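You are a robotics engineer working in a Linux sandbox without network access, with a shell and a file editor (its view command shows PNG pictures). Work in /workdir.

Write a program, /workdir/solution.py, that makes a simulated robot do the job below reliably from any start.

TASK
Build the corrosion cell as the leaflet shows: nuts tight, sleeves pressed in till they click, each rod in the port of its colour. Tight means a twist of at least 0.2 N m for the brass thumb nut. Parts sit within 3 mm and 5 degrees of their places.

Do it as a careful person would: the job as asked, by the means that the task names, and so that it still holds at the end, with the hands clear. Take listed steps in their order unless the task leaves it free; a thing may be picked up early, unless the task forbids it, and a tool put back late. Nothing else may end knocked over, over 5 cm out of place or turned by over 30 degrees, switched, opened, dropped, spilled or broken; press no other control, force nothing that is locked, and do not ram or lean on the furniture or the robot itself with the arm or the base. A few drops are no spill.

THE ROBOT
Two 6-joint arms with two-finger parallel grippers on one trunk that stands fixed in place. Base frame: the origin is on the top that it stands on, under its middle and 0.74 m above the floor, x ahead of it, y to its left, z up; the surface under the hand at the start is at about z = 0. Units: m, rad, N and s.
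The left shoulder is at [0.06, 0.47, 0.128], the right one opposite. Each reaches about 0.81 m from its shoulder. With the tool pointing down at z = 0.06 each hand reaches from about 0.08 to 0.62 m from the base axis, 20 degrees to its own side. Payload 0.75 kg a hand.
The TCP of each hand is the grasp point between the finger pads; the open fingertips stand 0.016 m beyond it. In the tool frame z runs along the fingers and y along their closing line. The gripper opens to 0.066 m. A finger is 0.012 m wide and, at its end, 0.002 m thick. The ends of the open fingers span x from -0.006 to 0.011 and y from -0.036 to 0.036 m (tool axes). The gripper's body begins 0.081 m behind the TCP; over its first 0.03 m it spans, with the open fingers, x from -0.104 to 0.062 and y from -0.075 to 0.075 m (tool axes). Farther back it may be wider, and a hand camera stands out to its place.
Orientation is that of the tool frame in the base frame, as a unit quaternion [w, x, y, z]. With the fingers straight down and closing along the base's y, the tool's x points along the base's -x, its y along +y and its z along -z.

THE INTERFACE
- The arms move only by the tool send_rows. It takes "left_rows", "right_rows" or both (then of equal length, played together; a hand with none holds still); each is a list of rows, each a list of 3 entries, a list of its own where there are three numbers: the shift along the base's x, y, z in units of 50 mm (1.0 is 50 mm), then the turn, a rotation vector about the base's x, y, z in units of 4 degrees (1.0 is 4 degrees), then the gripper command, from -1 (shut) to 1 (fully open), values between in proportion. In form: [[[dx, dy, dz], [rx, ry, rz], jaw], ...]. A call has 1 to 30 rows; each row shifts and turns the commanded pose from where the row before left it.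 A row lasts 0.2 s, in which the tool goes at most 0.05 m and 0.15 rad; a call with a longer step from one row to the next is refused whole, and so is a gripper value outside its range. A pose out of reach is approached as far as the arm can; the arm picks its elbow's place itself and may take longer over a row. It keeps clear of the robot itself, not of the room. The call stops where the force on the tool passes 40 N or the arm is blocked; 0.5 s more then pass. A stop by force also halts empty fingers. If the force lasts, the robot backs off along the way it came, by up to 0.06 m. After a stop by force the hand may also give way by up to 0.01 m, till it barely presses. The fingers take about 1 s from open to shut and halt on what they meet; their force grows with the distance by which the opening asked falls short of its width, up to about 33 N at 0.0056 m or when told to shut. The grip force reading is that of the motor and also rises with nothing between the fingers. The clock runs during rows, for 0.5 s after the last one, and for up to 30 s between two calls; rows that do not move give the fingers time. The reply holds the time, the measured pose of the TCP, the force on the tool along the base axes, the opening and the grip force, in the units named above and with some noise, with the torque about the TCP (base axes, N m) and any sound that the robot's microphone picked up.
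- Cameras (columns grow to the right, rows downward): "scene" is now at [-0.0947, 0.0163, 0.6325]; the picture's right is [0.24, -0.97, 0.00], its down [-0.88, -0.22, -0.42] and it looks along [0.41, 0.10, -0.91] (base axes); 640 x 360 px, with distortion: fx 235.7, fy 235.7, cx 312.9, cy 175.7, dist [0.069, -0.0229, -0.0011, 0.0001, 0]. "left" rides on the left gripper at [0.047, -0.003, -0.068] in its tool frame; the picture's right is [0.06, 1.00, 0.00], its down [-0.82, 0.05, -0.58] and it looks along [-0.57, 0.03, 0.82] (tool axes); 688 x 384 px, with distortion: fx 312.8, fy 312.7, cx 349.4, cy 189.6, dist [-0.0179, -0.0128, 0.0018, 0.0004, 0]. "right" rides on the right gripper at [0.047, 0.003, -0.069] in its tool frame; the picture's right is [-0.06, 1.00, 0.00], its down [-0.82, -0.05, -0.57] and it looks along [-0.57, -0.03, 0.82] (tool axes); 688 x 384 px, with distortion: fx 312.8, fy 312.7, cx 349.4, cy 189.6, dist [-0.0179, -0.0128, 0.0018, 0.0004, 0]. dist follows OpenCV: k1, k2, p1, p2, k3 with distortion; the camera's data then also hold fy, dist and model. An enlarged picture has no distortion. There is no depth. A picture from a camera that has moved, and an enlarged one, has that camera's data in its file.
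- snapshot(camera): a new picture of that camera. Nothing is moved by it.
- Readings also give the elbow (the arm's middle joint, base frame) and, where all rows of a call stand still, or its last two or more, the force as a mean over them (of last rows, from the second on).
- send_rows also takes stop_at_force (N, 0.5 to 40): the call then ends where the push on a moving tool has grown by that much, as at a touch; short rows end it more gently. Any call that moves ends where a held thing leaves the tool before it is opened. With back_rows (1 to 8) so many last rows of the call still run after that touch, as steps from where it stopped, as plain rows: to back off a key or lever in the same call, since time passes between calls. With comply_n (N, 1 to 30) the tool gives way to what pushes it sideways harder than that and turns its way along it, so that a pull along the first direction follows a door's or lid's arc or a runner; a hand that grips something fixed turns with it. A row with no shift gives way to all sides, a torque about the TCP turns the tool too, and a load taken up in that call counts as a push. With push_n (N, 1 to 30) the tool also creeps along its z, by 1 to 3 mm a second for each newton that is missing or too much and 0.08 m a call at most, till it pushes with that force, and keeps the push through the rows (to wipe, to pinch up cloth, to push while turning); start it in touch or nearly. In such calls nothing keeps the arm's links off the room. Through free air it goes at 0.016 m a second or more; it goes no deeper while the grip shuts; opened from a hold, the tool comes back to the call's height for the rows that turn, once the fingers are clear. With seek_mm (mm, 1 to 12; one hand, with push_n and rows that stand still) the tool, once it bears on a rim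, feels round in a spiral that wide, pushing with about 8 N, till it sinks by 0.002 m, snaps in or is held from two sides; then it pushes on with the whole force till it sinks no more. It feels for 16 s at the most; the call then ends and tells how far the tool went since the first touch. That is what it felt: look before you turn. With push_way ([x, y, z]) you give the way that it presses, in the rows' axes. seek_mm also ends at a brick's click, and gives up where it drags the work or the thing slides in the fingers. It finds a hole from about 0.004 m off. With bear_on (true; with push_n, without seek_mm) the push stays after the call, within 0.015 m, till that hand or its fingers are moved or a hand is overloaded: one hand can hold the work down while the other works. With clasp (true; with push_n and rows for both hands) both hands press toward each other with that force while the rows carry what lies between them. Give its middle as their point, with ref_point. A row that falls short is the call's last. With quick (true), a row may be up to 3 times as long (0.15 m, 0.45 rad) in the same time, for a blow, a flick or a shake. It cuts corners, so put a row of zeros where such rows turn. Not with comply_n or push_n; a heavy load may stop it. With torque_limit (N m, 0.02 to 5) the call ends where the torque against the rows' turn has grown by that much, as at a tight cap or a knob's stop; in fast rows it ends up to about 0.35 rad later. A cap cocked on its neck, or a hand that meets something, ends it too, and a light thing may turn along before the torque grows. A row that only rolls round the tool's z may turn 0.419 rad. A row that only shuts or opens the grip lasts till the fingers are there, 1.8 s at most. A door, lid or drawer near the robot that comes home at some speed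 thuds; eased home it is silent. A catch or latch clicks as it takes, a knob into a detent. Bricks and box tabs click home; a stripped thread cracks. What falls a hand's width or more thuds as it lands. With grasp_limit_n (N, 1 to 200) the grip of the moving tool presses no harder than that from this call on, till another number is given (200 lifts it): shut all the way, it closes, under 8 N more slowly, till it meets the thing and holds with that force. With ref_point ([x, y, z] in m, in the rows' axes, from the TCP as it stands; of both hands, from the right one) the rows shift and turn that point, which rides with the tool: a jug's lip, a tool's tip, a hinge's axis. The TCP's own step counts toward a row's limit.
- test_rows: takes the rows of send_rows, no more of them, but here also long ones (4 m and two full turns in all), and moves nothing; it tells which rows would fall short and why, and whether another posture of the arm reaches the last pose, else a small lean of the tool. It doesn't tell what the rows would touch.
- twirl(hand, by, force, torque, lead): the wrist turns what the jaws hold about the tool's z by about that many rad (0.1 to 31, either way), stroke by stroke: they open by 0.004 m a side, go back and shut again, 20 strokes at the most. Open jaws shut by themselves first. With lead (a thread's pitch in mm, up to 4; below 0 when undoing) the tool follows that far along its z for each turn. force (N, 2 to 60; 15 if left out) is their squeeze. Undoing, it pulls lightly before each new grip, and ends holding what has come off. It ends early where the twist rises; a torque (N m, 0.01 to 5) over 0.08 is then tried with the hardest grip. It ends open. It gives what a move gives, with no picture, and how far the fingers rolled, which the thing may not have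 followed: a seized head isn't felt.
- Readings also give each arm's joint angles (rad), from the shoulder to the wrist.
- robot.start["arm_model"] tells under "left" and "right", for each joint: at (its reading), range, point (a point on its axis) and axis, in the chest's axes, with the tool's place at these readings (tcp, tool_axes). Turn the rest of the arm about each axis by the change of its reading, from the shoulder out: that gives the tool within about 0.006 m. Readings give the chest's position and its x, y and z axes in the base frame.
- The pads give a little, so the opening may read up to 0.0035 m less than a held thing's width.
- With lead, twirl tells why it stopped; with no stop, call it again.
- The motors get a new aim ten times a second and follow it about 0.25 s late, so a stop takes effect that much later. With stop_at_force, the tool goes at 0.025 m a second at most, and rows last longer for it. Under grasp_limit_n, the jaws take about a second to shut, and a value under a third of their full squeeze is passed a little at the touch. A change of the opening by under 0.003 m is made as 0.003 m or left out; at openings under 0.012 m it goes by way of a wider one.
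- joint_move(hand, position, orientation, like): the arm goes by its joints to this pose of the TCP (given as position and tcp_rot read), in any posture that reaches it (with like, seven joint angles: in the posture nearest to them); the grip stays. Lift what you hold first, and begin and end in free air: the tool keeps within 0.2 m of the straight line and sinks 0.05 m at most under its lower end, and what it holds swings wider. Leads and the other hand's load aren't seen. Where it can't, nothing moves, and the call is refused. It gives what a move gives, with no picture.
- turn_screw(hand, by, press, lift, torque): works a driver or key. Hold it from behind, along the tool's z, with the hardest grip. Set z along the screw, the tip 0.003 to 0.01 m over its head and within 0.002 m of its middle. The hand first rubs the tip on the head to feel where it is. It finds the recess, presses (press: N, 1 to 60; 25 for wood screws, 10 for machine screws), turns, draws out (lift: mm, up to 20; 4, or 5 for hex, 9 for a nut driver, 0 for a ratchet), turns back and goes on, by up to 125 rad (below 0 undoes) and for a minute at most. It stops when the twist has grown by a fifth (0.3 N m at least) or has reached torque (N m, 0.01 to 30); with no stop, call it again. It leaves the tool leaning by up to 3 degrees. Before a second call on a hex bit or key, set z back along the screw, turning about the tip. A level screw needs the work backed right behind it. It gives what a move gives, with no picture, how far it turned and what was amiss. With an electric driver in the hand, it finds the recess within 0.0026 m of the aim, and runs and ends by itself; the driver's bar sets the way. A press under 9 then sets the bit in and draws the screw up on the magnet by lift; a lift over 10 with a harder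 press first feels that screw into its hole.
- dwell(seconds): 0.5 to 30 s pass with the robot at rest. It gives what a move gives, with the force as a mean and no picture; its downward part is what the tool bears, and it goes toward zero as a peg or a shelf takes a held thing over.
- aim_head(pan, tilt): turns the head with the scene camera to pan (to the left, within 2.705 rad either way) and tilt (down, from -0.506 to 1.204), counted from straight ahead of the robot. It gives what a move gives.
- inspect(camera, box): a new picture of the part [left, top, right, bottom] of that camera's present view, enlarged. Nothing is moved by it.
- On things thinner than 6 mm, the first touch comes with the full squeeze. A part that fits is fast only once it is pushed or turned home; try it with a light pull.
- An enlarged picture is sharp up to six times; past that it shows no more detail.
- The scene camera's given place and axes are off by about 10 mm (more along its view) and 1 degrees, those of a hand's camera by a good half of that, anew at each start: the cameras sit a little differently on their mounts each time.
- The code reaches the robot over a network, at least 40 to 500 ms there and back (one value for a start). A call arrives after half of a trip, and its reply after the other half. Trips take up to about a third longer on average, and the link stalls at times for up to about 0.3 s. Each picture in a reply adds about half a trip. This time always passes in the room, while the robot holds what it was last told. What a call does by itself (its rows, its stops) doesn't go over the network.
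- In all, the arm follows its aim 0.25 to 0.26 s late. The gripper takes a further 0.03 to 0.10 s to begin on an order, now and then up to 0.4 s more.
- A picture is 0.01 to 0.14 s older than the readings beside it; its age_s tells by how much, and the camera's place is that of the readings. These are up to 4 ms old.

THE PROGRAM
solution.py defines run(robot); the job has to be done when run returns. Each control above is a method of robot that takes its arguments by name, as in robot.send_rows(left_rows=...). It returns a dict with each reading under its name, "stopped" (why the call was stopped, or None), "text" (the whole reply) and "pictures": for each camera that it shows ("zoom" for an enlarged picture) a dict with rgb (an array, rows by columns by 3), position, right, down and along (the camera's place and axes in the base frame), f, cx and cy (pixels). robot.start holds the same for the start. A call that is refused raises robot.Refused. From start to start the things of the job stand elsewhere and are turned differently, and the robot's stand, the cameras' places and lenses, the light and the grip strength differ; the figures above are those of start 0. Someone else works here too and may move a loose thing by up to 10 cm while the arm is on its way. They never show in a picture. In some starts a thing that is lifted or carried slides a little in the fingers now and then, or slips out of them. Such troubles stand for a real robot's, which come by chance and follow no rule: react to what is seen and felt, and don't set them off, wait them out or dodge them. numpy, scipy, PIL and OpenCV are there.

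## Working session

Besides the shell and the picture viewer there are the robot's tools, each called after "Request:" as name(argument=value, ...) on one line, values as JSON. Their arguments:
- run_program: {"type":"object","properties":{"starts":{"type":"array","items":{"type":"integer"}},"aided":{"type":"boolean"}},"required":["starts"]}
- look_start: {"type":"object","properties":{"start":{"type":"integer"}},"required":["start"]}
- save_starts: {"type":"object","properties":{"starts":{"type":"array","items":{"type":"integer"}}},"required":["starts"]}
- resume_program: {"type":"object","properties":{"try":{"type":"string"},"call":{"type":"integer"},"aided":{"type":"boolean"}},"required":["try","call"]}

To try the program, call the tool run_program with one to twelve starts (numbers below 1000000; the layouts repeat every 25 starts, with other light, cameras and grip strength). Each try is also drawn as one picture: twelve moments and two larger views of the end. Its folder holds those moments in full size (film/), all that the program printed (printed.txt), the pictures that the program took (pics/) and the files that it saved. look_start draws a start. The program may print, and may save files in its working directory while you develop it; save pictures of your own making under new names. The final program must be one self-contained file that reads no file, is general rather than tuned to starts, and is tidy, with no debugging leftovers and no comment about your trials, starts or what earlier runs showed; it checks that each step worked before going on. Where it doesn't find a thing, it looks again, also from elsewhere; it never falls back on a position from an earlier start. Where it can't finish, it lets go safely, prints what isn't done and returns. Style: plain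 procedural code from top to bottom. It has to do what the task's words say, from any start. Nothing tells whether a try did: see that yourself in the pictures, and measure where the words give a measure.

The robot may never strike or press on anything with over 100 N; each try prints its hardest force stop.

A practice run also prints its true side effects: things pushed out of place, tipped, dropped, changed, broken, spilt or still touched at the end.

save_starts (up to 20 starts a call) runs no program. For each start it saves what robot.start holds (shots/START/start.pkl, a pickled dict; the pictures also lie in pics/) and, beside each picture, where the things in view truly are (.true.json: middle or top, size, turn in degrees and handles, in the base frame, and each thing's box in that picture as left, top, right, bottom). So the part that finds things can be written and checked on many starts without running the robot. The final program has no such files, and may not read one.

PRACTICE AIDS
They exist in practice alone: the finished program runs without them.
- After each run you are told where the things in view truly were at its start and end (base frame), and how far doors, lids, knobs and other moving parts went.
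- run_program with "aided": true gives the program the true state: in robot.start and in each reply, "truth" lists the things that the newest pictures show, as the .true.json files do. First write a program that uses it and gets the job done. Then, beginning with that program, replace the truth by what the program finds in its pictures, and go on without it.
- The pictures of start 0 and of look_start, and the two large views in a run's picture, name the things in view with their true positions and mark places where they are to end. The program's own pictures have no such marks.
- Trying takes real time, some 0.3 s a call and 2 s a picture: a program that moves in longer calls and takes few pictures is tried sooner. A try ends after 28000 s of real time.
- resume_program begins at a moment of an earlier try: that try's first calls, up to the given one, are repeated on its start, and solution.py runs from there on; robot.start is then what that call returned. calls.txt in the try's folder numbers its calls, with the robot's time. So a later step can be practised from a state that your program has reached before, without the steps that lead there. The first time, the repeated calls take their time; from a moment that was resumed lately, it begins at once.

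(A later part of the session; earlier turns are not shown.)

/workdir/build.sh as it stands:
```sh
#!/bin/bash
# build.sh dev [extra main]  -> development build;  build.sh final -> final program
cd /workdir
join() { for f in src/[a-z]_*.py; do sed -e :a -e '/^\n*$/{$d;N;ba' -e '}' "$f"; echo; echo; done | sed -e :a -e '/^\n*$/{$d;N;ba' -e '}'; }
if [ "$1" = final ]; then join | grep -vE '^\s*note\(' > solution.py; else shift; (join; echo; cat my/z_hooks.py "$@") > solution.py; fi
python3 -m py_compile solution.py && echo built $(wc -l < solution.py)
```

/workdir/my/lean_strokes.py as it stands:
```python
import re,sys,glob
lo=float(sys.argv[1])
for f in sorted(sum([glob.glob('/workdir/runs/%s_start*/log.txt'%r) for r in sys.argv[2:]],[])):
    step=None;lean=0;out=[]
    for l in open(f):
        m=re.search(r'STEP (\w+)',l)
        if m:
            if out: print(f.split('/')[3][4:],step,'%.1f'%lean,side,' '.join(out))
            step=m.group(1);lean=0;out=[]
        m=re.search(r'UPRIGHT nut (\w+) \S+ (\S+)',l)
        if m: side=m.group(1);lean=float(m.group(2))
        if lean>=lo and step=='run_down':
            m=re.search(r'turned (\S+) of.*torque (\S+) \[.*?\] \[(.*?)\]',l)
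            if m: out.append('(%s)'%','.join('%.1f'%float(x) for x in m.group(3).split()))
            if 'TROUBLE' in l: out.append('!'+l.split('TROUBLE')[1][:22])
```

```bash
cd /workdir && ./build.sh dev && tail -30 solution.py && diff -r my/backup/src_e39 src | head -220
```

```text
built 2709
    cv2.imwrite(f+'.jpg',_draw(view,[apply(T,outline(MODELS[k],T,view,others,7)[0]) for k,T in items]))
    d={k:v for k,v in view.items() if k not in('rgb','raw','hidden','hsv')}; d['pic']={k:v for k,v in view['raw'].items() if k!='rgb'}
    d['jpg']=cv2.imencode('.jpg',np.clip(view['raw']['rgb'],0,255).astype(np.uint8),[cv2.IMWRITE_JPEG_QUALITY,97])[1]; d['hidden']=None if view['hidden'] is None else cv2.imencode('.png',view['hidden'])[1]; d.update(extra,others=others)
    _pk.dump(d,open(f+'.pkl','wb'))
    return '#%d'%_S['n']
_make_view=make_view
def make_view(picture,camera,tint=None):
    v=_make_view(picture,camera,tint); v["raw"]=picture; v["tint"]=tint; return v
def checkpoint(job):
    rb=job['robot']
    for o in [job]+job['arms']: o['robot']=None
    _pk.dump(dict(job=job,calls=_S['calls'],pictures={k:dict(p,rgb=p['rgb'][:,:,:1]*0) for k,p in rb.start['pictures'].items()}),open('states/%d.pkl'%_S['calls'],'wb'))
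    for o in [job]+job['arms']: o['robot']=rb
    return ''
def trouble_picture(job):
    return _tb.format_exc().strip().split('\n')[-3].strip()[-60:]
def load_state(path,robot):
    pass
    d=_pk.load(open(path,'rb')); _S['calls']=d['calls']; robot.start=dict(robot.start,pictures=d['pictures']); job=d['job']
    for o in [job]+job['arms']: o['robot']=robot
    for t in job['things']: t['tried']=[(*x,0.0)[:3] for x in t.get('tried',[])]
    for a in job['arms']: a.setdefault('slim',0.0); a.setdefault('given',CAMERA_MOUNT[a['side']]); a.setdefault('tint',np.ones(3))
    job.setdefault('tint',np.ones(3))
    return job
_run=run
def run(robot):
    try: _run(Wrap(robot))
    finally: note('END','rss %.0f MB cpu %.0f'%(_res.getrusage(0).ru_maxrss/1e3,_time.process_time())); print('calls',_S['calls'],'clock %.0f'%_S['clock'],'real %.0f'%(_time.time()-_S['t0']))
import resource as _res
_end=note
diff -r my/backup/src_e39/e_look.py src/e_look.py
152a153,158
> def in_view(arm, part):
>     """Whether the hand's camera has enough of a part before it to measure it."""
>     view = make_view(arm["robot"].start["pictures"][arm["side"]], camera_at(arm))
>     return len(outline(MODELS[part["kind"]], part["pose"], view, screens(arm["things"], part))[0]) >= 25
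> 
> 
diff -r my/backup/src_e39/f_find.py src/f_find.py
132a133,134
>     taken += [(pose((x, y, 0)), radius) for x, y, _, _, radius, _ in ROBOT_FEET]
>     reach = 0.045 if kind == "jar" else 0.006 + 0.25 * model["radius"]      # glare on the glass shifts its spot
136,137c138,141
<         T, share, _ = fit_part(view, kind, guess, 0.006 + 0.25 * model["radius"], 0.025, others)
<         note('  spot',kind,place*1e3,fmt(T),'%.2f'%share)
---
>         T, share, _ = fit_part(view, kind, guess, reach, 0.025, others)
>         note('  spot',kind,place*1e3,fmt(T),'%.2f'%share,kind=='jar' and '%.2f'%share_above_grain(view, model, T, others))
>         if kind == "jar" and share_above_grain(view, model, T, others) < 0.4:
>             continue
diff -r my/backup/src_e39/g_handle.py src/g_handle.py
26c26,27
<         T, share, _ = search_model(view, MODELS[kind], guess, radius, doubt, others, turned, 8)[0]
---
>         P, better, _ = search_model(view, MODELS[kind], guess, radius, doubt, others, turned, 8)[0]
>         T, share = (P, better) if better > share + 0.12 else (T, share)
diff -r my/backup/src_e39/i_steps.py src/i_steps.py
18c18
<         if kind != "lid":
---
>         if kind != "lid" and in_view(arm, cell_mark(things)):
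37c37
<     if kind == "lid":
---
>     if kind == "lid" or part["tried"]:
43c43
<     if kind != "lid":
---
>     if kind != "lid" and in_view(arm, cell_mark(things)):
230c230
<     """The sleeve or rod that sits on the axis of a seat, or None."""
---
>     """The part of a kind that sits on the axis of a seat, or None."""
285a286,295
> def check_on_stud(arm, nut):
>     """A nut that is not yet well down its thread can come off."""
>     doubt = [0.003, 0.003, 0.0015, UPRIGHT, UPRIGHT, 0]
>     share = search_model(look(arm), MODELS["nut"], nut["pose"], 0.004, doubt, screens(arm["things"], nut))[0][1]
>     note('on stud %.2f'%share)
>     if share < 0.3:
>         nut["pose"] = nut["seat"] = None
>         raise Trouble("a nut has come off its stud")
> 
> 
287c297,303
<     """Puts open fingers round a nut on its stud. Returns the arm and the angles between which its hand can roll."""
---
>     """Puts open fingers round a nut on its stud. Returns the arm and the angles between which its hand can roll.
> 
>     A stretched arm gives way only sideways, so its fingers have to close about that way or they roll off the nut.
>     """
>     if nut["seat"] is None:
>         seats = [pose(np.array((x, y, NUT_SEAT)) * MM) for x, y in STUDS]
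>         install_next(job, "nut", [seat for seat in seats if in_port(job["things"], "nut", seat) is None])
288a305,306
>     if nut_height(nut) > 3 * MM:
>         check_on_stud(arm, nut)
293c311
<         postures = [np.r_[arm["aim"][:5], sign * a] for a in np.arange(0.5, 2.65, 0.15)]
---
>         postures = [np.r_[arm["aim"][:5], sign * a] for a in np.arange(0.5, 2.65 if pitch < 4 * DEG else 1, 0.15)]
```

Request:
run_program(starts=[174,199,224,282,288,289,294,73,95,96,97,98])

```text
start 174: the program ran to its end; ended at 2087 s after 956 calls; force stops 0; side effects: none; picture: runs/078_start174/film.png
truly, at the start (base frame, m): cell stand middle [0.358, 0.002, 0.06], turned -92.0 degrees; glass jar middle [0.151, 0.08, 0.041], turned 5.0 degrees; orange rim gasket middle [0.366, 0.177, 0.006], turned 12.0 degrees; white cell lid middle [0.335, 0.407, 0.014], turned -81.0 degrees; green specimen rod middle [0.461, -0.306, 0.077], turned -89.0 degrees; purple gas tube middle [0.463, -0.398, 0.068], turned -89.0 degrees; red graphite rod middle [0.46, -0.168, 0.068], turned -89.0 degrees; red graphite rod middle [0.462, -0.352, 0.068], turned -89.0 degrees; blue reference electrode middle [0.461, -0.26, 0.068], turned -89.0 degrees; yellow temperature probe middle [0.46, -0.214, 0.068], turned -89.0 degrees; brass thumb nut middle [0.564, -0.235, 0.008], turned 26.0 degrees; brass thumb nut middle [0.128, -0.137, 0.008], turned -155.0 degrees; brass thumb nut middle [0.266, -0.176, 0.008], turned 170.0 degrees; black port sleeve middle [0.477, -0.018, 0.012], turned 116.0 degrees; black port sleeve middle [0.301, -0.43, 0.012], turned -22.0 degrees; black port sleeve middle [0.381, -0.176, 0.012], turned 87.0 degrees
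truly, at the end (base frame, m): cell stand middle [0.358, 0.003, 0.06], turned -91.0 degrees; glass jar middle [0.359, 0.003, 0.05], turned 72.0 degrees; white cell lid middle [0.359, 0.002, 0.108], turned -92.0 degrees; green specimen rod middle [0.359, 0.003, 0.101], turned -112.0 degrees; purple gas tube middle [0.392, 0.002, 0.092], turned 28.0 degrees; red graphite rod middle [0.37, 0.034, 0.092], turned 47.0 degrees; red graphite rod middle [0.368, -0.029, 0.092], turned 78.0 degrees; blue reference electrode middle [0.333, 0.023, 0.092], turned -97.0 degrees; yellow temperature probe middle [0.332, -0.016, 0.092], turned -147.0 degrees; brass thumb nut middle [0.423, 0.001, 0.111], turned -35.0 degrees; brass thumb nut middle [0.322, 0.057, 0.111], turned 180.0 degrees; brass thumb nut middle [0.32, -0.049, 0.111], turned 168.0 degrees; black port sleeve middle [0.37, 0.034, 0.107], turned 47.0 degrees; black port sleeve middle [0.392, 0.002, 0.107], turned 140.0 degrees; black port sleeve middle [0.368, -0.029, 0.107], turned -130.0 degrees; black port sleeve middle [0.359, 0.002, 0.125], turned -24.0 degrees
The cell is built.
calls 956 clock 2087 real 2809

start 199: the program ran to its end; ended at 1758 s after 1027 calls; force stops 0; side effects: none; picture: runs/078_start199/film.png
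truly, at the start (base frame, m): cell stand middle [0.358, 0.002, 0.06], turned -92.0 degrees; glass jar middle [0.151, 0.08, 0.041], turned 5.0 degrees; orange rim gasket middle [0.366, 0.177, 0.006], turned 12.0 degrees; white cell lid middle [0.335, 0.407, 0.014], turned -81.0 degrees; green specimen rod middle [0.461, -0.306, 0.077], turned -89.0 degrees; purple gas tube middle [0.463, -0.398, 0.068], turned -89.0 degrees; red graphite rod middle [0.46, -0.168, 0.068], turned -89.0 degrees; red graphite rod middle [0.462, -0.352, 0.068], turned -89.0 degrees; blue reference electrode middle [0.461, -0.26, 0.068], turned -89.0 degrees; yellow temperature probe middle [0.46, -0.214, 0.068], turned -89.0 degrees; brass thumb nut middle [0.564, -0.235, 0.008], turned 26.0 degrees; brass thumb nut middle [0.128, -0.137, 0.008], turned -155.0 degrees; brass thumb nut middle [0.266, -0.176, 0.008], turned 170.0 degrees; black port sleeve middle [0.477, -0.018, 0.012], turned 116.0 degrees; black port sleeve middle [0.301, -0.43, 0.012], turned -22.0 degrees; black port sleeve middle [0.381, -0.176, 0.012], turned 87.0 degrees
truly, at the end (base frame, m): cell stand middle [0.359, 0.003, 0.06], turned -91.0 degrees; glass jar middle [0.359, 0.003, 0.05], turned 40.0 degrees; white cell lid middle [0.359, 0.003, 0.108], turned -91.0 degrees; green specimen rod middle [0.359, 0.003, 0.101], turned 53.0 degrees; purple gas tube middle [0.391, 0.002, 0.092], turned 33.0 degrees; red graphite rod middle [0.369, 0.034, 0.092], turned 48.0 degrees; red graphite rod middle [0.368, -0.029, 0.092], turned 73.0 degrees; blue reference electrode middle [0.332, 0.023, 0.092], turned -97.0 degrees; yellow temperature probe middle [0.331, -0.016, 0.092], turned -147.0 degrees; brass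 thumb nut middle [0.32, -0.049, 0.111], turned -101.0 degrees; brass thumb nut middle [0.322, 0.057, 0.111], turned 131.0 degrees; brass thumb nut middle [0.424, 0.002, 0.111], turned -109.0 degrees; black port sleeve middle [0.332, 0.023, 0.107], turned 42.0 degrees; black port sleeve middle [0.359, 0.003, 0.125], turned 32.0 degrees; black port sleeve middle [0.368, -0.029, 0.107], turned -131.0 degrees; black port sleeve middle [0.392, 0.002, 0.107], turned -69.0 degrees
Trouble: the jar is not where it was
Trouble: the left arm was stopped on its way: stopped in row 1 (left hand): the held thing left the tool; the commanded pose is now the measured one
The cell is built.
calls 1027 clock 1758 real 2532

start 224: the program ran to its end; ended at 1852 s after 1013 calls; force stops 2, the hardest at 40 N; side effects: none; picture: runs/078_start224/film.png
truly, at the start (base frame, m): cell stand middle [0.358, 0.002, 0.06], turned -92.0 degrees; glass jar middle [0.151, 0.08, 0.041], turned 5.0 degrees; orange rim gasket middle [0.366, 0.177, 0.006], turned 12.0 degrees; white cell lid middle [0.335, 0.407, 0.014], turned -81.0 degrees; green specimen rod middle [0.462, -0.306, 0.077], turned -89.0 degrees; purple gas tube middle [0.463, -0.398, 0.068], turned -89.0 degrees; red graphite rod middle [0.46, -0.168, 0.068], turned -89.0 degrees; red graphite rod middle [0.462, -0.352, 0.068], turned -89.0 degrees; blue reference electrode middle [0.461, -0.26, 0.068], turned -89.0 degrees; yellow temperature probe middle [0.46, -0.214, 0.068], turned -89.0 degrees; brass thumb nut middle [0.564, -0.235, 0.008], turned 26.0 degrees; brass thumb nut middle [0.128, -0.136, 0.008], turned -155.0 degrees; brass thumb nut middle [0.266, -0.176, 0.008], turned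 171.0 degrees; black port sleeve middle [0.477, -0.018, 0.012], turned 116.0 degrees; black port sleeve middle [0.301, -0.43, 0.012], turned -22.0 degrees; black port sleeve middle [0.381, -0.176, 0.012], turned 87.0 degrees
truly, at the end (base frame, m): cell stand middle [0.359, 0.003, 0.06], turned -91.0 degrees; glass jar middle [0.358, 0.004, 0.05], turned 71.0 degrees; white cell lid middle [0.359, 0.003, 0.108], turned -92.0 degrees; green specimen rod middle [0.359, 0.004, 0.101], turned 53.0 degrees; purple gas tube middle [0.391, 0.002, 0.092], turned 28.0 degrees; red graphite rod middle [0.368, -0.029, 0.092], turned -97.0 degrees; red graphite rod middle [0.369, 0.034, 0.092], turned 48.0 degrees; blue reference electrode middle [0.332, 0.024, 0.092], turned -98.0 degrees; yellow temperature probe middle [0.331, -0.015, 0.092], turned -152.0 degrees; brass thumb nut middle [0.424, 0.002, 0.111], turned -37.0 degrees; brass thumb nut middle [0.322, 0.057, 0.111], turned -117.0 degrees; brass thumb nut middle [0.32, -0.049, 0.111], turned 134.0 degrees; black port sleeve middle [0.332, 0.023, 0.107], turned 42.0 degrees; black port sleeve middle [0.359, 0.003, 0.125], turned 34.0 degrees; black port sleeve middle [0.368, -0.028, 0.107], turned -125.0 degrees; black port sleeve middle [0.331, -0.015, 0.107], turned -54.0 degrees
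Trouble: the left arm was stopped on its way: stopped in row 1 (left hand): the force on the tool passed its limit at 40 N (the readings are from after the stop); the commanded pose is now the measured one
The cell is built.
calls 1013 clock 1852 real 2653

start 282: the program ran to its end; ended at 1726 s after 975 calls; force stops 0; side effects: none; picture: runs/078_start282/film.png
truly, at the start (base frame, m): cell stand middle [0.33, 0.0, 0.06], turned -90.0 degrees; glass jar middle [0.205, 0.16, 0.041], turned -85.0 degrees; orange rim gasket middle [0.424, 0.176, 0.006], turned -84.0 degrees; white cell lid middle [0.336, 0.391, 0.014], turned 139.0 degrees; green specimen rod middle [0.45, -0.309, 0.077], turned -90.0 degrees; purple gas tube middle [0.451, -0.401, 0.068], turned -90.0 degrees; red graphite rod middle [0.45, -0.171, 0.068], turned -90.0 degrees; red graphite rod middle [0.451, -0.355, 0.068], turned -90.0 degrees; blue reference electrode middle [0.45, -0.263, 0.068], turned -90.0 degrees; yellow temperature probe middle [0.45, -0.217, 0.068], turned -90.0 degrees; brass thumb nut middle [0.563, -0.232, 0.008], turned 84.0 degrees; brass thumb nut middle [0.514, -0.326, 0.008], turned -59.0 degrees; brass thumb nut middle [0.247, -0.443, 0.008], turned 116.0 degrees; black port sleeve middle [0.321, -0.131, 0.012], turned -115.0 degrees; black port sleeve middle [0.257, -0.222, 0.012], turned -22.0 degrees; black port sleeve middle [0.389, -0.268, 0.012], turned -109.0 degrees
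truly, at the end (base frame, m): cell stand middle [0.33, -0.001, 0.06], turned -91.0 degrees; glass jar middle [0.33, 0.0, 0.05], turned -63.0 degrees; white cell lid middle [0.33, 0.0, 0.108], turned -91.0 degrees; green specimen rod middle [0.331, 0.0, 0.101], turned -106.0 degrees; purple gas tube middle [0.363, -0.001, 0.092], turned -91.0 degrees; red graphite rod middle [0.341, 0.031, 0.092], turned -110.0 degrees; red graphite rod middle [0.34, -0.031, 0.092], turned -95.0 degrees; blue reference electrode middle [0.304, 0.02, 0.092], turned -120.0 degrees; yellow temperature probe middle [0.303, -0.019, 0.092], turned -139.0 degrees; brass thumb nut middle [0.292, -0.053, 0.111], turned 48.0 degrees; brass thumb nut middle [0.395, -0.002, 0.111], turned -103.0 degrees; brass thumb nut middle [0.294, 0.053, 0.111], turned -78.0 degrees; black port sleeve middle [0.34, -0.032, 0.107], turned -111.0 degrees; black port sleeve middle [0.304, 0.02, 0.107], turned -133.0 degrees; black port sleeve middle [0.363, -0.001, 0.107], turned -75.0 degrees; black port sleeve middle [0.341, 0.031, 0.107], turned 95.0 degrees
The cell is built.
calls 975 clock 1726 real 2477

start 288: the program ran to its end; ended at 1570 s after 945 calls; force stops 0; side effects: none; picture: runs/078_start288/film.png
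truly, at the start (base frame, m): cell stand middle [0.33, 0.0, 0.06], turned -90.0 degrees; glass jar middle [0.15, 0.142, 0.041], turned -61.0 degrees; orange rim gasket middle [0.391, 0.158, 0.006], turned -80.0 degrees; white cell lid middle [0.369, 0.351, 0.014], turned -45.0 degrees; green specimen rod middle [0.413, -0.28, 0.077], turned -82.0 degrees; purple gas tube middle [0.426, -0.371, 0.068], turned -82.0 degrees; red graphite rod middle [0.393, -0.143, 0.068], turned -82.0 degrees; red graphite rod middle [0.419, -0.325, 0.068], turned -82.0 degrees; blue reference electrode middle [0.406, -0.234, 0.068], turned -82.0 degrees; yellow temperature probe middle [0.4, -0.189, 0.068], turned -82.0 degrees; brass thumb nut middle [0.453, 0.028, 0.008], turned -74.0 degrees; brass thumb nut middle [0.568, -0.234, 0.008], turned -37.0 degrees; brass thumb nut middle [0.305, -0.174, 0.008], turned 173.0 degrees; black port sleeve middle [0.155, -0.004, 0.012], turned 126.0 degrees; black port sleeve middle [0.276, -0.385, 0.012], turned 156.0 degrees; black port sleeve middle [0.276, -0.29, 0.012], turned 116.0 degrees
truly, at the end (base frame, m): cell stand middle [0.33, -0.001, 0.06], turned -91.0 degrees; glass jar middle [0.33, 0.0, 0.05], turned -46.0 degrees; white cell lid middle [0.33, -0.001, 0.108], turned -91.0 degrees; green specimen rod middle [0.33, -0.001, 0.101], turned -113.0 degrees; purple gas tube middle [0.363, -0.001, 0.092], turned -84.0 degrees; red graphite rod middle [0.34, -0.032, 0.092], turned -104.0 degrees; red graphite rod middle [0.341, 0.03, 0.092], turned 58.0 degrees; blue reference electrode middle [0.304, 0.019, 0.092], turned -103.0 degrees; yellow temperature probe middle [0.303, -0.02, 0.092], turned -158.0 degrees;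 brass thumb nut middle [0.293, 0.053, 0.111], turned -101.0 degrees; brass thumb nut middle [0.395, -0.001, 0.111], turned -101.0 degrees; brass thumb nut middle [0.292, -0.053, 0.111], turned -14.0 degrees; black port sleeve middle [0.304, 0.019, 0.107], turned 125.0 degrees; black port sleeve middle [0.34, -0.033, 0.107], turned -149.0 degrees; black port sleeve middle [0.303, -0.02, 0.107], turned 140.0 degrees; black port sleeve middle [0.363, -0.001, 0.107], turned 173.0 degrees
Trouble: the jar is not where it was
The cell is built.
calls 945 clock 1570 real 2372

start 289: the program ran to its end; ended at 1593 s after 916 calls; force stops 0; side effects: none; picture: runs/078_start289/film.png
truly, at the start (base frame, m): cell stand middle [0.386, -0.057, 0.06], turned -3.0 degrees; glass jar middle [0.304, 0.111, 0.041], turned -88.0 degrees; orange rim gasket middle [0.203, -0.014, 0.006], turned 89.0 degrees; white cell lid middle [0.199, 0.282, 0.014], turned -65.0 degrees; green specimen rod middle [0.428, -0.34, 0.077], turned -91.0 degrees; purple gas tube middle [0.427, -0.432, 0.068], turned -91.0 degrees; red graphite rod middle [0.429, -0.202, 0.068], turned -91.0 degrees; red graphite rod middle [0.427, -0.386, 0.068], turned -91.0 degrees; blue reference electrode middle [0.428, -0.294, 0.068], turned -91.0 degrees; yellow temperature probe middle [0.429, -0.248, 0.068], turned -91.0 degrees; brass thumb nut middle [0.545, -0.396, 0.008], turned -123.0 degrees; brass thumb nut middle [0.321, -0.262, 0.008], turned 116.0 degrees; brass thumb nut middle [0.33, -0.469, 0.008], turned 35.0 degrees; black port sleeve middle [0.137, -0.37, 0.012], turned -110.0 degrees; black port sleeve middle [0.55, -0.311, 0.012], turned 63.0 degrees;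 black port sleeve middle [0.432, -0.517, 0.012], turned 101.0 degrees
truly, at the end (base frame, m): cell stand middle [0.386, -0.058, 0.06], turned -4.0 degrees; glass jar middle [0.387, -0.057, 0.05], turned -168.0 degrees; white cell lid middle [0.386, -0.058, 0.108], turned -4.0 degrees; green specimen rod middle [0.386, -0.058, 0.101], turned -120.0 degrees; purple gas tube middle [0.388, -0.025, 0.092], turned -15.0 degrees; red graphite rod middle [0.418, -0.05, 0.092], turned -160.0 degrees; red graphite rod middle [0.355, -0.046, 0.092], turned -10.0 degrees; blue reference electrode middle [0.365, -0.083, 0.092], turned -55.0 degrees; yellow temperature probe middle [0.403, -0.086, 0.092], turned -85.0 degrees; brass thumb nut middle [0.437, -0.099, 0.111], turned -130.0 degrees; brass thumb nut middle [0.39, 0.007, 0.111], turned 124.0 degrees; brass thumb nut middle [0.331, -0.092, 0.111], turned 32.0 degrees; black port sleeve middle [0.388, -0.025, 0.107], turned 117.0 degrees; black port sleeve middle [0.386, -0.058, 0.125], turned 153.0 degrees; black port sleeve middle [0.355, -0.045, 0.107], turned -39.0 degrees; black port sleeve middle [0.365, -0.083, 0.107], turned -146.0 degrees
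The cell is built.
calls 916 clock 1593 real 2305

start 294: the program ran to its end; ended at 1606 s after 916 calls; force stops 0; side effects: none; picture: runs/078_start294/film.png
truly, at the start (base frame, m): cell stand middle [0.298, 0.0, 0.06], turned -91.0 degrees; glass jar middle [0.11, 0.171, 0.041], turned -2.0 degrees; orange rim gasket middle [0.37, 0.168, 0.006], turned -95.0 degrees; white cell lid middle [0.255, 0.347, 0.014], turned -168.0 degrees; green specimen rod middle [0.365, -0.283, 0.077], turned -91.0 degrees; purple gas tube middle [0.364, -0.375, 0.068], turned -91.0 degrees; red graphite rod middle [0.367, -0.145, 0.068], turned -91.0 degrees; red graphite rod middle [0.365, -0.329, 0.068], turned -91.0 degrees; blue reference electrode middle [0.366, -0.237, 0.068], turned -91.0 degrees; yellow temperature probe middle [0.367, -0.191, 0.068], turned -91.0 degrees; brass thumb nut middle [0.177, -0.122, 0.008], turned -66.0 degrees; brass thumb nut middle [0.183, -0.344, 0.008], turned 8.0 degrees; brass thumb nut middle [0.182, -0.071, 0.008], turned 17.0 degrees; black port sleeve middle [0.221, 0.111, 0.012], turned 126.0 degrees; black port sleeve middle [0.439, -0.347, 0.012], turned 154.0 degrees; black port sleeve middle [0.132, -0.061, 0.012], turned -13.0 degrees
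truly, at the end (base frame, m): cell stand middle [0.299, -0.001, 0.06], turned -92.0 degrees; glass jar middle [0.3, -0.001, 0.05], turned 39.0 degrees; white cell lid middle [0.299, -0.001, 0.108], turned -92.0 degrees; green specimen rod middle [0.3, -0.001, 0.101], turned -108.0 degrees; purple gas tube middle [0.333, -0.002, 0.092], turned -109.0 degrees; red graphite rod middle [0.311, 0.03, 0.092], turned -112.0 degrees; red graphite rod middle [0.308, -0.033, 0.092], turned -93.0 degrees; blue reference electrode middle [0.274, 0.02, 0.092], turned -123.0 degrees; yellow temperature probe middle [0.272, -0.019, 0.092], turned -153.0 degrees; brass thumb nut middle [0.364, -0.004, 0.111], turned -111.0 degrees; brass thumb nut middle [0.26, -0.053, 0.111], turned 12.0 degrees; brass thumb nut middle [0.264, 0.053, 0.111], turned 131.0 degrees; black port sleeve middle [0.274, 0.019, 0.107], turned -91.0 degrees; black port sleeve middle [0.299, -0.001, 0.125], turned 72.0 degrees; black port sleeve middle [0.311, 0.03, 0.107], turned -26.0 degrees; black port sleeve middle [0.272, -0.019, 0.107], turned 66.0 degrees
The cell is built.
calls 916 clock 1606 real 2321

start 73: the program ran to its end; ended at 1634 s after 912 calls; force stops 0; side effects: none; picture: runs/078_start73/film.png
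truly, at the start (base frame, m): cell stand middle [0.327, 0.007, 0.06], turned 85.0 degrees; glass jar middle [0.122, 0.148, 0.041], turned 121.0 degrees; orange rim gasket middle [0.142, 0.292, 0.006], turned 5.0 degrees; white cell lid middle [0.402, 0.386, 0.014], turned 82.0 degrees; green specimen rod middle [0.376, -0.301, 0.077], turned -94.0 degrees; purple gas tube middle [0.371, -0.393, 0.068], turned -94.0 degrees; red graphite rod middle [0.385, -0.164, 0.068], turned -94.0 degrees; red graphite rod middle [0.373, -0.347, 0.068], turned -94.0 degrees; blue reference electrode middle [0.379, -0.255, 0.068], turned -94.0 degrees; yellow temperature probe middle [0.382, -0.209, 0.068], turned -94.0 degrees; brass thumb nut middle [0.204, -0.105, 0.008], turned 99.0 degrees; brass thumb nut middle [0.582, -0.323, 0.008], turned -149.0 degrees; brass thumb nut middle [0.222, -0.458, 0.008], turned -52.0 degrees; black port sleeve middle [0.292, -0.382, 0.012], turned -16.0 degrees; black port sleeve middle [0.193, -0.296, 0.012], turned -137.0 degrees; black port sleeve middle [0.208, 0.012, 0.012], turned -52.0 degrees
truly, at the end (base frame, m): cell stand middle [0.327, 0.007, 0.06], turned 85.0 degrees; glass jar middle [0.326, 0.006, 0.05], turned -150.0 degrees; white cell lid middle [0.327, 0.007, 0.108], turned 85.0 degrees; green specimen rod middle [0.327, 0.007, 0.101], turned -112.0 degrees; purple gas tube middle [0.294, 0.01, 0.092], turned -88.0 degrees; red graphite rod middle [0.314, -0.023, 0.092], turned -118.0 degrees; red graphite rod middle [0.32, 0.04, 0.092], turned 117.0 degrees; blue reference electrode middle [0.352, -0.015, 0.092], turned -28.0 degrees; yellow temperature probe middle [0.355, 0.024, 0.092], turned -142.0 degrees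; brass thumb nut middle [0.369, 0.056, 0.111], turned 92.0 degrees; brass thumb nut middle [0.262, 0.013, 0.111], turned -98.0 degrees; brass thumb nut middle [0.359, -0.05, 0.111], turned -44.0 degrees; black port sleeve middle [0.352, -0.015, 0.107], turned 120.0 degrees; black port sleeve middle [0.294, 0.01, 0.107], turned -50.0 degrees; black port sleeve middle [0.32, 0.039, 0.107], turned -112.0 degrees; black port sleeve middle [0.355, 0.024, 0.107], turned -159.0 degrees
Trouble: the gasket is not where it was
The cell is built.
calls 912 clock 1634 real 2371

start 95: the program ran to its end; ended at 1578 s after 854 calls; force stops 0; side effects: none; picture: runs/078_start95/film.png
truly, at the start (base frame, m): cell stand middle [0.229, 0.003, 0.06], turned -88.0 degrees; glass jar middle [0.243, 0.158, 0.041], turned -79.0 degrees; orange rim gasket middle [0.375, 0.165, 0.006], turned -90.0 degrees; white cell lid middle [0.325, 0.359, 0.014], turned 40.0 degrees; green specimen rod middle [0.401, -0.315, 0.077], turned -85.0 degrees; purple gas tube middle [0.409, -0.406, 0.068], turned -85.0 degrees; red graphite rod middle [0.389, -0.177, 0.068], turned -85.0 degrees; red graphite rod middle [0.405, -0.361, 0.068], turned -85.0 degrees; blue reference electrode middle [0.397, -0.269, 0.068], turned -85.0 degrees; yellow temperature probe middle [0.393, -0.223, 0.068], turned -85.0 degrees; brass thumb nut middle [0.386, -0.119, 0.008], turned 142.0 degrees; brass thumb nut middle [0.227, -0.156, 0.008], turned -153.0 degrees; brass thumb nut middle [0.21, -0.31, 0.008], turned -40.0 degrees; black port sleeve middle [0.183, -0.25, 0.012], turned 61.0 degrees; black port sleeve middle [0.285, -0.448, 0.012], turned -87.0 degrees; black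 port sleeve middle [0.095, -0.192, 0.012], turned 165.0 degrees
truly, at the end (base frame, m): cell stand middle [0.23, 0.003, 0.06], turned -88.0 degrees; glass jar middle [0.23, 0.003, 0.05], turned -50.0 degrees; white cell lid middle [0.23, 0.003, 0.108], turned -89.0 degrees; green specimen rod middle [0.229, 0.003, 0.101], turned -88.0 degrees; purple gas tube middle [0.263, 0.004, 0.092], turned -93.0 degrees; red graphite rod middle [0.239, 0.034, 0.092], turned -100.0 degrees; red graphite rod middle [0.24, -0.028, 0.092], turned 73.0 degrees; blue reference electrode middle [0.203, 0.022, 0.092], turned -116.0 degrees; yellow temperature probe middle [0.204, -0.017, 0.092], turned -148.0 degrees; brass thumb nut middle [0.194, -0.051, 0.111], turned 89.0 degrees; brass thumb nut middle [0.295, 0.005, 0.111], turned -146.0 degrees; brass thumb nut middle [0.191, 0.055, 0.111], turned 1.0 degrees; black port sleeve middle [0.241, -0.028, 0.107], turned 88.0 degrees; black port sleeve middle [0.23, 0.003, 0.125], turned -10.0 degrees; black port sleeve middle [0.203, 0.022, 0.107], turned -165.0 degrees; black port sleeve middle [0.263, 0.004, 0.107], turned 133.0 degrees
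The cell is built.
calls 854 clock 1578 real 2301

start 96: the program ran to its end; ended at 1540 s after 875 calls; force stops 0; side effects: none; picture: runs/078_start96/film.png
truly, at the start (base frame, m): cell stand middle [0.207, -0.081, 0.06], turned 151.0 degrees; glass jar middle [0.206, 0.125, 0.041], turned 99.0 degrees; orange rim gasket middle [0.369, 0.129, 0.006], turned -87.0 degrees; white cell lid middle [0.304, 0.327, 0.014], turned -80.0 degrees; green specimen rod middle [0.451, -0.296, 0.077], turned -92.0 degrees; purple gas tube middle [0.448, -0.388, 0.068], turned -92.0 degrees; red graphite rod middle [0.456, -0.158, 0.068], turned -92.0 degrees; red graphite rod middle [0.449, -0.342, 0.068], turned -92.0 degrees; blue reference electrode middle [0.453, -0.25, 0.068], turned -92.0 degrees; yellow temperature probe middle [0.454, -0.204, 0.068], turned -92.0 degrees; brass thumb nut middle [0.399, -0.015, 0.008], turned -123.0 degrees; brass thumb nut middle [0.222, -0.249, 0.008], turned 149.0 degrees; brass thumb nut middle [0.333, -0.249, 0.008], turned 92.0 degrees; black port sleeve middle [0.362, -0.415, 0.012], turned -86.0 degrees; black port sleeve middle [0.366, -0.144, 0.012], turned 31.0 degrees; black port sleeve middle [0.298, -0.316, 0.012], turned -151.0 degrees
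truly, at the end (base frame, m): cell stand middle [0.207, -0.082, 0.06], turned 150.0 degrees; glass jar middle [0.206, -0.082, 0.05], turned 17.0 degrees; white cell lid middle [0.207, -0.082, 0.108], turned 149.0 degrees; green specimen rod middle [0.207, -0.081, 0.101], turned -109.0 degrees; purple gas tube middle [0.19, -0.11, 0.092], turned -45.0 degrees; red graphite rod middle [0.176, -0.074, 0.092], turned -169.0 degrees; red graphite rod middle [0.229, -0.107, 0.092], turned 95.0 degrees; blue reference electrode middle [0.238, -0.069, 0.092], turned 91.0 degrees; yellow temperature probe middle [0.204, -0.049, 0.092], turned 126.0 degrees; brass thumb nut middle [0.18, -0.023, 0.112], turned -140.0 degrees; brass thumb nut middle [0.174, -0.138, 0.111], turned 179.0 degrees; brass thumb nut middle [0.272, -0.077, 0.111], turned 94.0 degrees; black port sleeve middle [0.238, -0.069, 0.107], turned -28.0 degrees; black port sleeve middle [0.191, -0.11, 0.107], turned -101.0 degrees; black port sleeve middle [0.204, -0.049, 0.107], turned -96.0 degrees; black port sleeve middle [0.229, -0.107, 0.107], turned -133.0 degrees
The cell is built.
calls 875 clock 1540 real 2315

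start 97: the program ran to its end; ended at 1712 s after 884 calls; force stops 0; side effects: none; picture: runs/078_start97/film.png
truly, at the start (base frame, m): cell stand middle [0.228, -0.056, 0.06], turned 3.0 degrees; glass jar middle [0.24, 0.099, 0.041], turned -84.0 degrees; orange rim gasket middle [0.384, 0.152, 0.006], turned -84.0 degrees; white cell lid middle [0.211, 0.328, 0.014], turned -2.0 degrees; green specimen rod middle [0.418, -0.27, 0.077], turned -89.0 degrees; purple gas tube middle [0.42, -0.362, 0.068], turned -89.0 degrees; red graphite rod middle [0.416, -0.132, 0.068], turned -89.0 degrees; red graphite rod middle [0.419, -0.316, 0.068], turned -89.0 degrees; blue reference electrode middle [0.418, -0.224, 0.068], turned -89.0 degrees; yellow temperature probe middle [0.417, -0.178, 0.068], turned -89.0 degrees; brass thumb nut middle [0.266, -0.306, 0.008], turned -145.0 degrees; brass thumb nut middle [0.083, -0.099, 0.008], turned -159.0 degrees; brass thumb nut middle [0.274, -0.526, 0.008], turned 72.0 degrees; black port sleeve middle [0.26, -0.247, 0.012], turned -134.0 degrees; black port sleeve middle [0.342, -0.409, 0.012], turned -29.0 degrees; black port sleeve middle [0.429, -0.414, 0.012], turned -34.0 degrees
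truly, at the end (base frame, m): cell stand middle [0.228, -0.057, 0.06], turned 2.0 degrees; glass jar middle [0.228, -0.057, 0.05], turned -145.0 degrees; white cell lid middle [0.228, -0.056, 0.108], turned 2.0 degrees; green specimen rod middle [0.228, -0.056, 0.101], turned -91.0 degrees; purple gas tube middle [0.227, -0.023, 0.092], turned -36.0 degrees; red graphite rod middle [0.196, -0.047, 0.092], turned -165.0 degrees; red graphite rod middle [0.259, -0.045, 0.092], turned -10.0 degrees; blue reference electrode middle [0.209, -0.083, 0.092], turned -81.0 degrees; yellow temperature probe middle [0.248, -0.082, 0.092], turned -76.0 degrees; brass thumb nut middle [0.176, -0.095, 0.111], turned -70.0 degrees; brass thumb nut middle [0.226, 0.008, 0.111], turned -10.0 degrees; brass thumb nut middle [0.283, -0.092, 0.111], turned 92.0 degrees; black port sleeve middle [0.196, -0.047, 0.107], turned -51.0 degrees; black port sleeve middle [0.209, -0.083, 0.107], turned 45.0 degrees; black port sleeve middle [0.248, -0.082, 0.107], turned 82.0 degrees; black port sleeve middle [0.259, -0.045, 0.107], turned -176.0 degrees
The cell is built.
calls 884 clock 1711 real 2484

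start 98: the program ran to its end; ended at 1691 s after 888 calls; force stops 0; side effects: none; picture: runs/078_start98/film.png
truly, at the start (base frame, m): cell stand middle [0.327, 0.007, 0.06], turned 85.0 degrees; glass jar middle [0.122, 0.148, 0.041], turned 121.0 degrees; orange rim gasket middle [0.142, 0.292, 0.006], turned 5.0 degrees; white cell lid middle [0.402, 0.386, 0.014], turned 82.0 degrees; green specimen rod middle [0.376, -0.301, 0.077], turned -94.0 degrees; purple gas tube middle [0.371, -0.393, 0.068], turned -94.0 degrees; red graphite rod middle [0.385, -0.163, 0.068], turned -94.0 degrees; red graphite rod middle [0.374, -0.347, 0.068], turned -94.0 degrees; blue reference electrode middle [0.379, -0.255, 0.068], turned -94.0 degrees; yellow temperature probe middle [0.382, -0.209, 0.068], turned -94.0 degrees; brass thumb nut middle [0.204, -0.105, 0.008], turned 99.0 degrees; brass thumb nut middle [0.582, -0.323, 0.008], turned -149.0 degrees; brass thumb nut middle [0.222, -0.457, 0.008], turned -52.0 degrees; black port sleeve middle [0.292, -0.382, 0.012], turned -16.0 degrees; black port sleeve middle [0.193, -0.296, 0.012], turned -136.0 degrees; black port sleeve middle [0.208, 0.012, 0.012], turned -52.0 degrees
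truly, at the end (base frame, m): cell stand middle [0.326, 0.007, 0.06], turned 84.0 degrees; glass jar middle [0.327, 0.007, 0.05], turned -151.0 degrees; white cell lid middle [0.326, 0.008, 0.108], turned 84.0 degrees; green specimen rod middle [0.326, 0.008, 0.101], turned -113.0 degrees; purple gas tube middle [0.294, 0.011, 0.092], turned -88.0 degrees; red graphite rod middle [0.313, -0.022, 0.092], turned -119.0 degrees; red graphite rod middle [0.319, 0.041, 0.092], turned 121.0 degrees; blue reference electrode middle [0.351, -0.014, 0.092], turned -29.0 degrees; yellow temperature probe middle [0.355, 0.025, 0.092], turned -144.0 degrees; brass thumb nut middle [0.369, 0.057, 0.111], turned 95.0 degrees; brass thumb nut middle [0.262, 0.014, 0.111], turned -153.0 degrees; brass thumb nut middle [0.358, -0.049, 0.111], turned 20.0 degrees; black port sleeve middle [0.293, 0.011, 0.107], turned -27.0 degrees; black port sleeve middle [0.313, -0.022, 0.107], turned -131.0 degrees; black port sleeve middle [0.319, 0.04, 0.107], turned -82.0 degrees; black port sleeve middle [0.351, -0.014, 0.107], turned -6.0 degrees
The cell is built.
calls 888 clock 1691 real 2385
```

```bash
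cd /workdir && cat my/lg.sh && grep -n -B25 -A25 "passed its limit" runs/078_start224/printed.txt | cut -c1-220 | head -120; python3 my/drag.py 078; python3 my/lean_strokes.py 4 078 | head -30
```

```text
#!/bin/bash
# lg.sh rundir from to [pattern]  -> compact log lines between two call numbers
awk -F'[][|]' -v a=${2:-0} -v b=${3:-99999} '/^\[/{c=$2} c>=a&&c<=b' /workdir/runs/$(cd /workdir/runs; ls -d $1 2>/dev/null || ls -d $1*)/log.txt | grep -v '  spot\|  placing\|span\|torque grew' | grep -E "${4:-.}" | sed -E 's/ TRUE/ T/g; s/\| tilt/|/g; s/^\[([0-9]+)\|[0-9]+\|[0-9]+\]/\1/; s/ was \([^)]*\)//; s/ +/ /g; s/yaw //g; s/-0\.0 /0 /g; s/ 0\.0 / 0 /g' | cut -c1-${W:-170}
1:Trouble: the left arm was stopped on its way: stopped in row 1 (left hand): the force on the tool passed its limit at 40 N (the readings are from after the stop); the commanded pose is now the measured one
2-The cell is built.
3-calls 1013 clock 1852 real 2653
078_start174    0.4  0.1  0.2  0.3  1.4  0.2  total  1.0 mm  0.3 deg  max regrip 2.9 turn 2.7 low -1.1
078_start199    0.9  0.4  0.7  1.5  1.1  0.4  total  1.0 mm  0.8 deg  max regrip 3.6 turn 3.5 low -2.7
078_start224    0.9  0.6  0.6  1.0  0.7  0.9  total  1.5 mm  0.3 deg  max regrip 4.0 turn 3.7 low -4.0
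078_start282    0.7  0.1  1.3  0.4  1.6  1.3  total  0.6 mm -1.7 deg  max regrip 2.5 turn 3.5 low -2.8
078_start288    0.4  0.8  0.3  1.1  1.3  1.6  total  0.5 mm -0.7 deg  max regrip 2.5 turn 2.1 low -2.5
078_start289    0.9  1.3  0.6  0.2  1.7  0.7  total  1.0 mm -0.7 deg  max regrip 2.5 turn 4.4 low -2.5
078_start294    0.5  0.5  0.7  0.4  1.1  1.0  total  1.9 mm -1.5 deg  max regrip 3.2 turn 3.2 low -1.4
078_start73     0.0  0.2  0.3  0.6  1.2  0.5  total  0.6 mm -0.3 deg  max regrip 2.0 turn 2.7 low -1.5
078_start95     0.4  0.8  1.0  0.5  0.2  0.5  total  1.7 mm -0.4 deg  max regrip 1.9 turn 2.7 low -1.0
078_start96     0.7  0.7  1.0  0.3  1.1  0.7  total  1.4 mm -1.7 deg  max regrip 2.6 turn 2.3 low -1.8
078_start97     0.4  0.9  0.1  0.6  0.7  0.3  total  0.6 mm -1.0 deg  max regrip 1.7 turn 1.6 low -1.1
078_start98     0.4  0.9  0.6  0.2  1.3  0.9  total  1.0 mm -0.7 deg  max regrip 2.0 turn 1.3 low -2.5
regrip 428 [1.3 1.9 2.6 2.9 3.6] [-3.  -2.2  0.3  2.1  2.9]
turn 462 [1.3 2.  2.6 2.9 3.5] [-2.6 -2.   0.6  2.5  3.7]
start174 run_down 12.0 left (-1.7,1.3,1.8) (-1.2,1.6,-0.1) (-2.0,1.8,0.1) (-1.3,2.3,0.5) (-1.3,2.3,1.4) (-1.3,2.3,-0.5) (-1.4,1.4,-0.0) (-1.4,1.9,-0.2) (-1.5,1.5,1.2) (-0.9,1.8,0.2) (-1.2,1.6,0.6) (-1.7,1.3,2.3) (-0.9,1.8,1.3) (-1.0,2.4,-0.2) (-0.7,1.9,1.2) (-1.4,1.9,2.0) (-1.3,2.3,0.8)
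start199 run_down 12.0 left (-0.9,2.4,0.5) (-0.8,2.2,1.8) (-0.7,3.2,2.0) (-1.3,2.4,1.5) (-0.8,2.8,1.4) (-1.1,2.6,-0.4) (-0.9,2.3,-0.9) (-0.1,3.2,-1.1) (-0.7,2.5,-2.0) (0.2,3.4,-2.1) (-1.1,2.6,1.0) (-0.6,2.5,1.0) (-0.5,3.3,2.1) (-1.0,2.5,0.3) (-1.3,2.3,1.1) (-1.5,3.2,2.2) (-0.5,2.8,-0.5)
start224 run_down 10.5 left (-1.0,2.0,1.5) (-0.2,2.4,-4.0) (-1.7,0.9,0.6) (-1.3,1.9,-0.9) (-1.5,1.1,0.8) (-1.8,1.5,4.3) (-1.3,2.9,1.4) (-1.1,3.1,1.3) (-1.1,2.2,-0.5) (-0.7,3.6,0.2) (-0.6,2.5,-0.6) (-1.1,2.6,1.0) (-1.2,2.7,-0.0) (-0.1,2.8,-2.2) (-0.7,3.7,-0.3) (-1.3,1.9,1.2) (-1.0,2.5,2.4)
start282 run_down 9.0 right (0.7,-3.5,4.8) (-0.1,-3.1,0.9) (-0.7,-1.8,3.9) (-0.4,-2.0,0.4) (-0.6,-2.3,2.0) (-0.2,-1.7,-0.7) (-0.6,-2.2,-0.4) (0.1,-2.2,0.9) (-0.6,-2.2,2.1) (-0.7,-2.4,1.5) (-0.9,-2.7,2.7) (0.1,-2.2,-0.3) (-0.1,-2.1,1.0) (-0.1,-2.1,3.1) (-1.4,-1.3,-0.4) (-0.1,-2.6,1.2) (0.3,-2.0,-1.1)
start288 run_down 7.5 right (-0.5,-1.0,2.4) (-0.6,-1.2,2.6) (-1.1,-0.9,2.2) (-0.8,-1.0,1.6) (-0.6,-1.2,0.7) (-0.5,-1.6,1.4) (-0.9,-1.1,0.6) (-0.7,-1.4,-2.2) (-0.0,-1.4,0.6) (-0.5,-1.5,-2.4) (-0.0,-1.9,-1.1) (0.2,-1.7,-0.7) (-0.3,-1.3,-2.5) (-1.0,-1.8,2.1) (-0.0,-1.9,2.2) (-1.1,-1.8,-1.1) (-1.0,-1.8,2.7)
start289 run_down 6.0 left (-1.2,0.0,-1.2) (-0.2,1.1,-1.7) (-0.1,1.5,-0.6) (-0.5,0.9,1.7) (-1.4,0.2,1.5) (-0.3,1.7,0.5) (-0.4,1.3,1.8) (-0.7,1.7,0.3) (-0.7,2.3,0.5) (-0.1,1.5,1.2) (-0.7,2.3,-2.2) (-0.4,1.8,0.8) (-0.4,1.9,2.1) (-0.3,2.3,2.9) (-0.4,1.9,1.6) (-0.6,2.1,1.9) (-0.9,2.6,1.7)
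start294 run_down 4.5 right (-2.8,0.0,-0.1) (-1.9,-0.3,1.7) (-2.6,-0.1,1.0) (-2.4,0.1,1.9) (-3.2,-0.5,3.1) (-2.6,-0.2,1.4) (-2.0,-0.4,0.8) (-2.0,-0.4,1.1) (-1.9,-0.2,1.6) (-2.7,-0.3,1.4) (-2.5,-0.1,2.3) (-2.1,-0.5,0.3) (-2.0,-0.4,2.5) (-2.6,-0.2,0.1) (-0.7,-1.6,2.9) (-1.2,-1.2,1.9) (-0.8,-1.8,1.3)
```

```bash
cd /workdir && ls runs/078_start224 runs/078_start224/film | head -60; grep -n -i "force" runs/078_start224/calls.txt | grep -i "passed\|limit at" | cut -c1-250 | head
```

```text
runs/078_start224:
calls.txt
dbg
film
film.png
log.txt
pics
printed.txt
solution.py
states

runs/078_start224/film:
00_0s.png
01_55s.png
02_117s.png
03_192s.png
04_282s.png
05_439s.png
06_607s.png
07_926s.png
08_1087s.png
09_1275s.png
10_1585s.png
11_1852s.png
```

```bash
cd /workdir && grep -n "passed its\|TROUBLE\|rouble" runs/078_start224/log.txt | cut -c1-220; head -5 runs/078_start224/calls.txt | cut -c1-200; grep -n -i "stop" runs/078_start224/calls.txt | cut -c1-200 | head -20
```

```text
662:[824|1532|2270]    > send_rows F [-3.5, 6.4, -1.7] w 0.0127 | stops so far: 1, the hardest at 40 N / stopped in row 1 (left hand): the force on the tool passed its limit at 40 N (the readings are from after the stop)
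663:[824|1532|2270] TROUBLE the left arm was stopped on its way: stopped in row 1 (left hand): the force on the tool passed its limit at 40 N (the readings are from after the stop); the commanded pose is now the measured
669:[837|1550|2291]    > send_rows F [-3.0, 5.2, -1.0] w 0.0127 | stops so far: 2, the hardest at 40 N / stopped in row 2 (left hand): the force on the tool passed its limit at 40 N (the readings are from after the stop)
1 1.6 s send_rows
2 4.0 s send_rows
3 4.8 s joint_move
4 6.6 s send_rows
5 7.9 s send_rows
```

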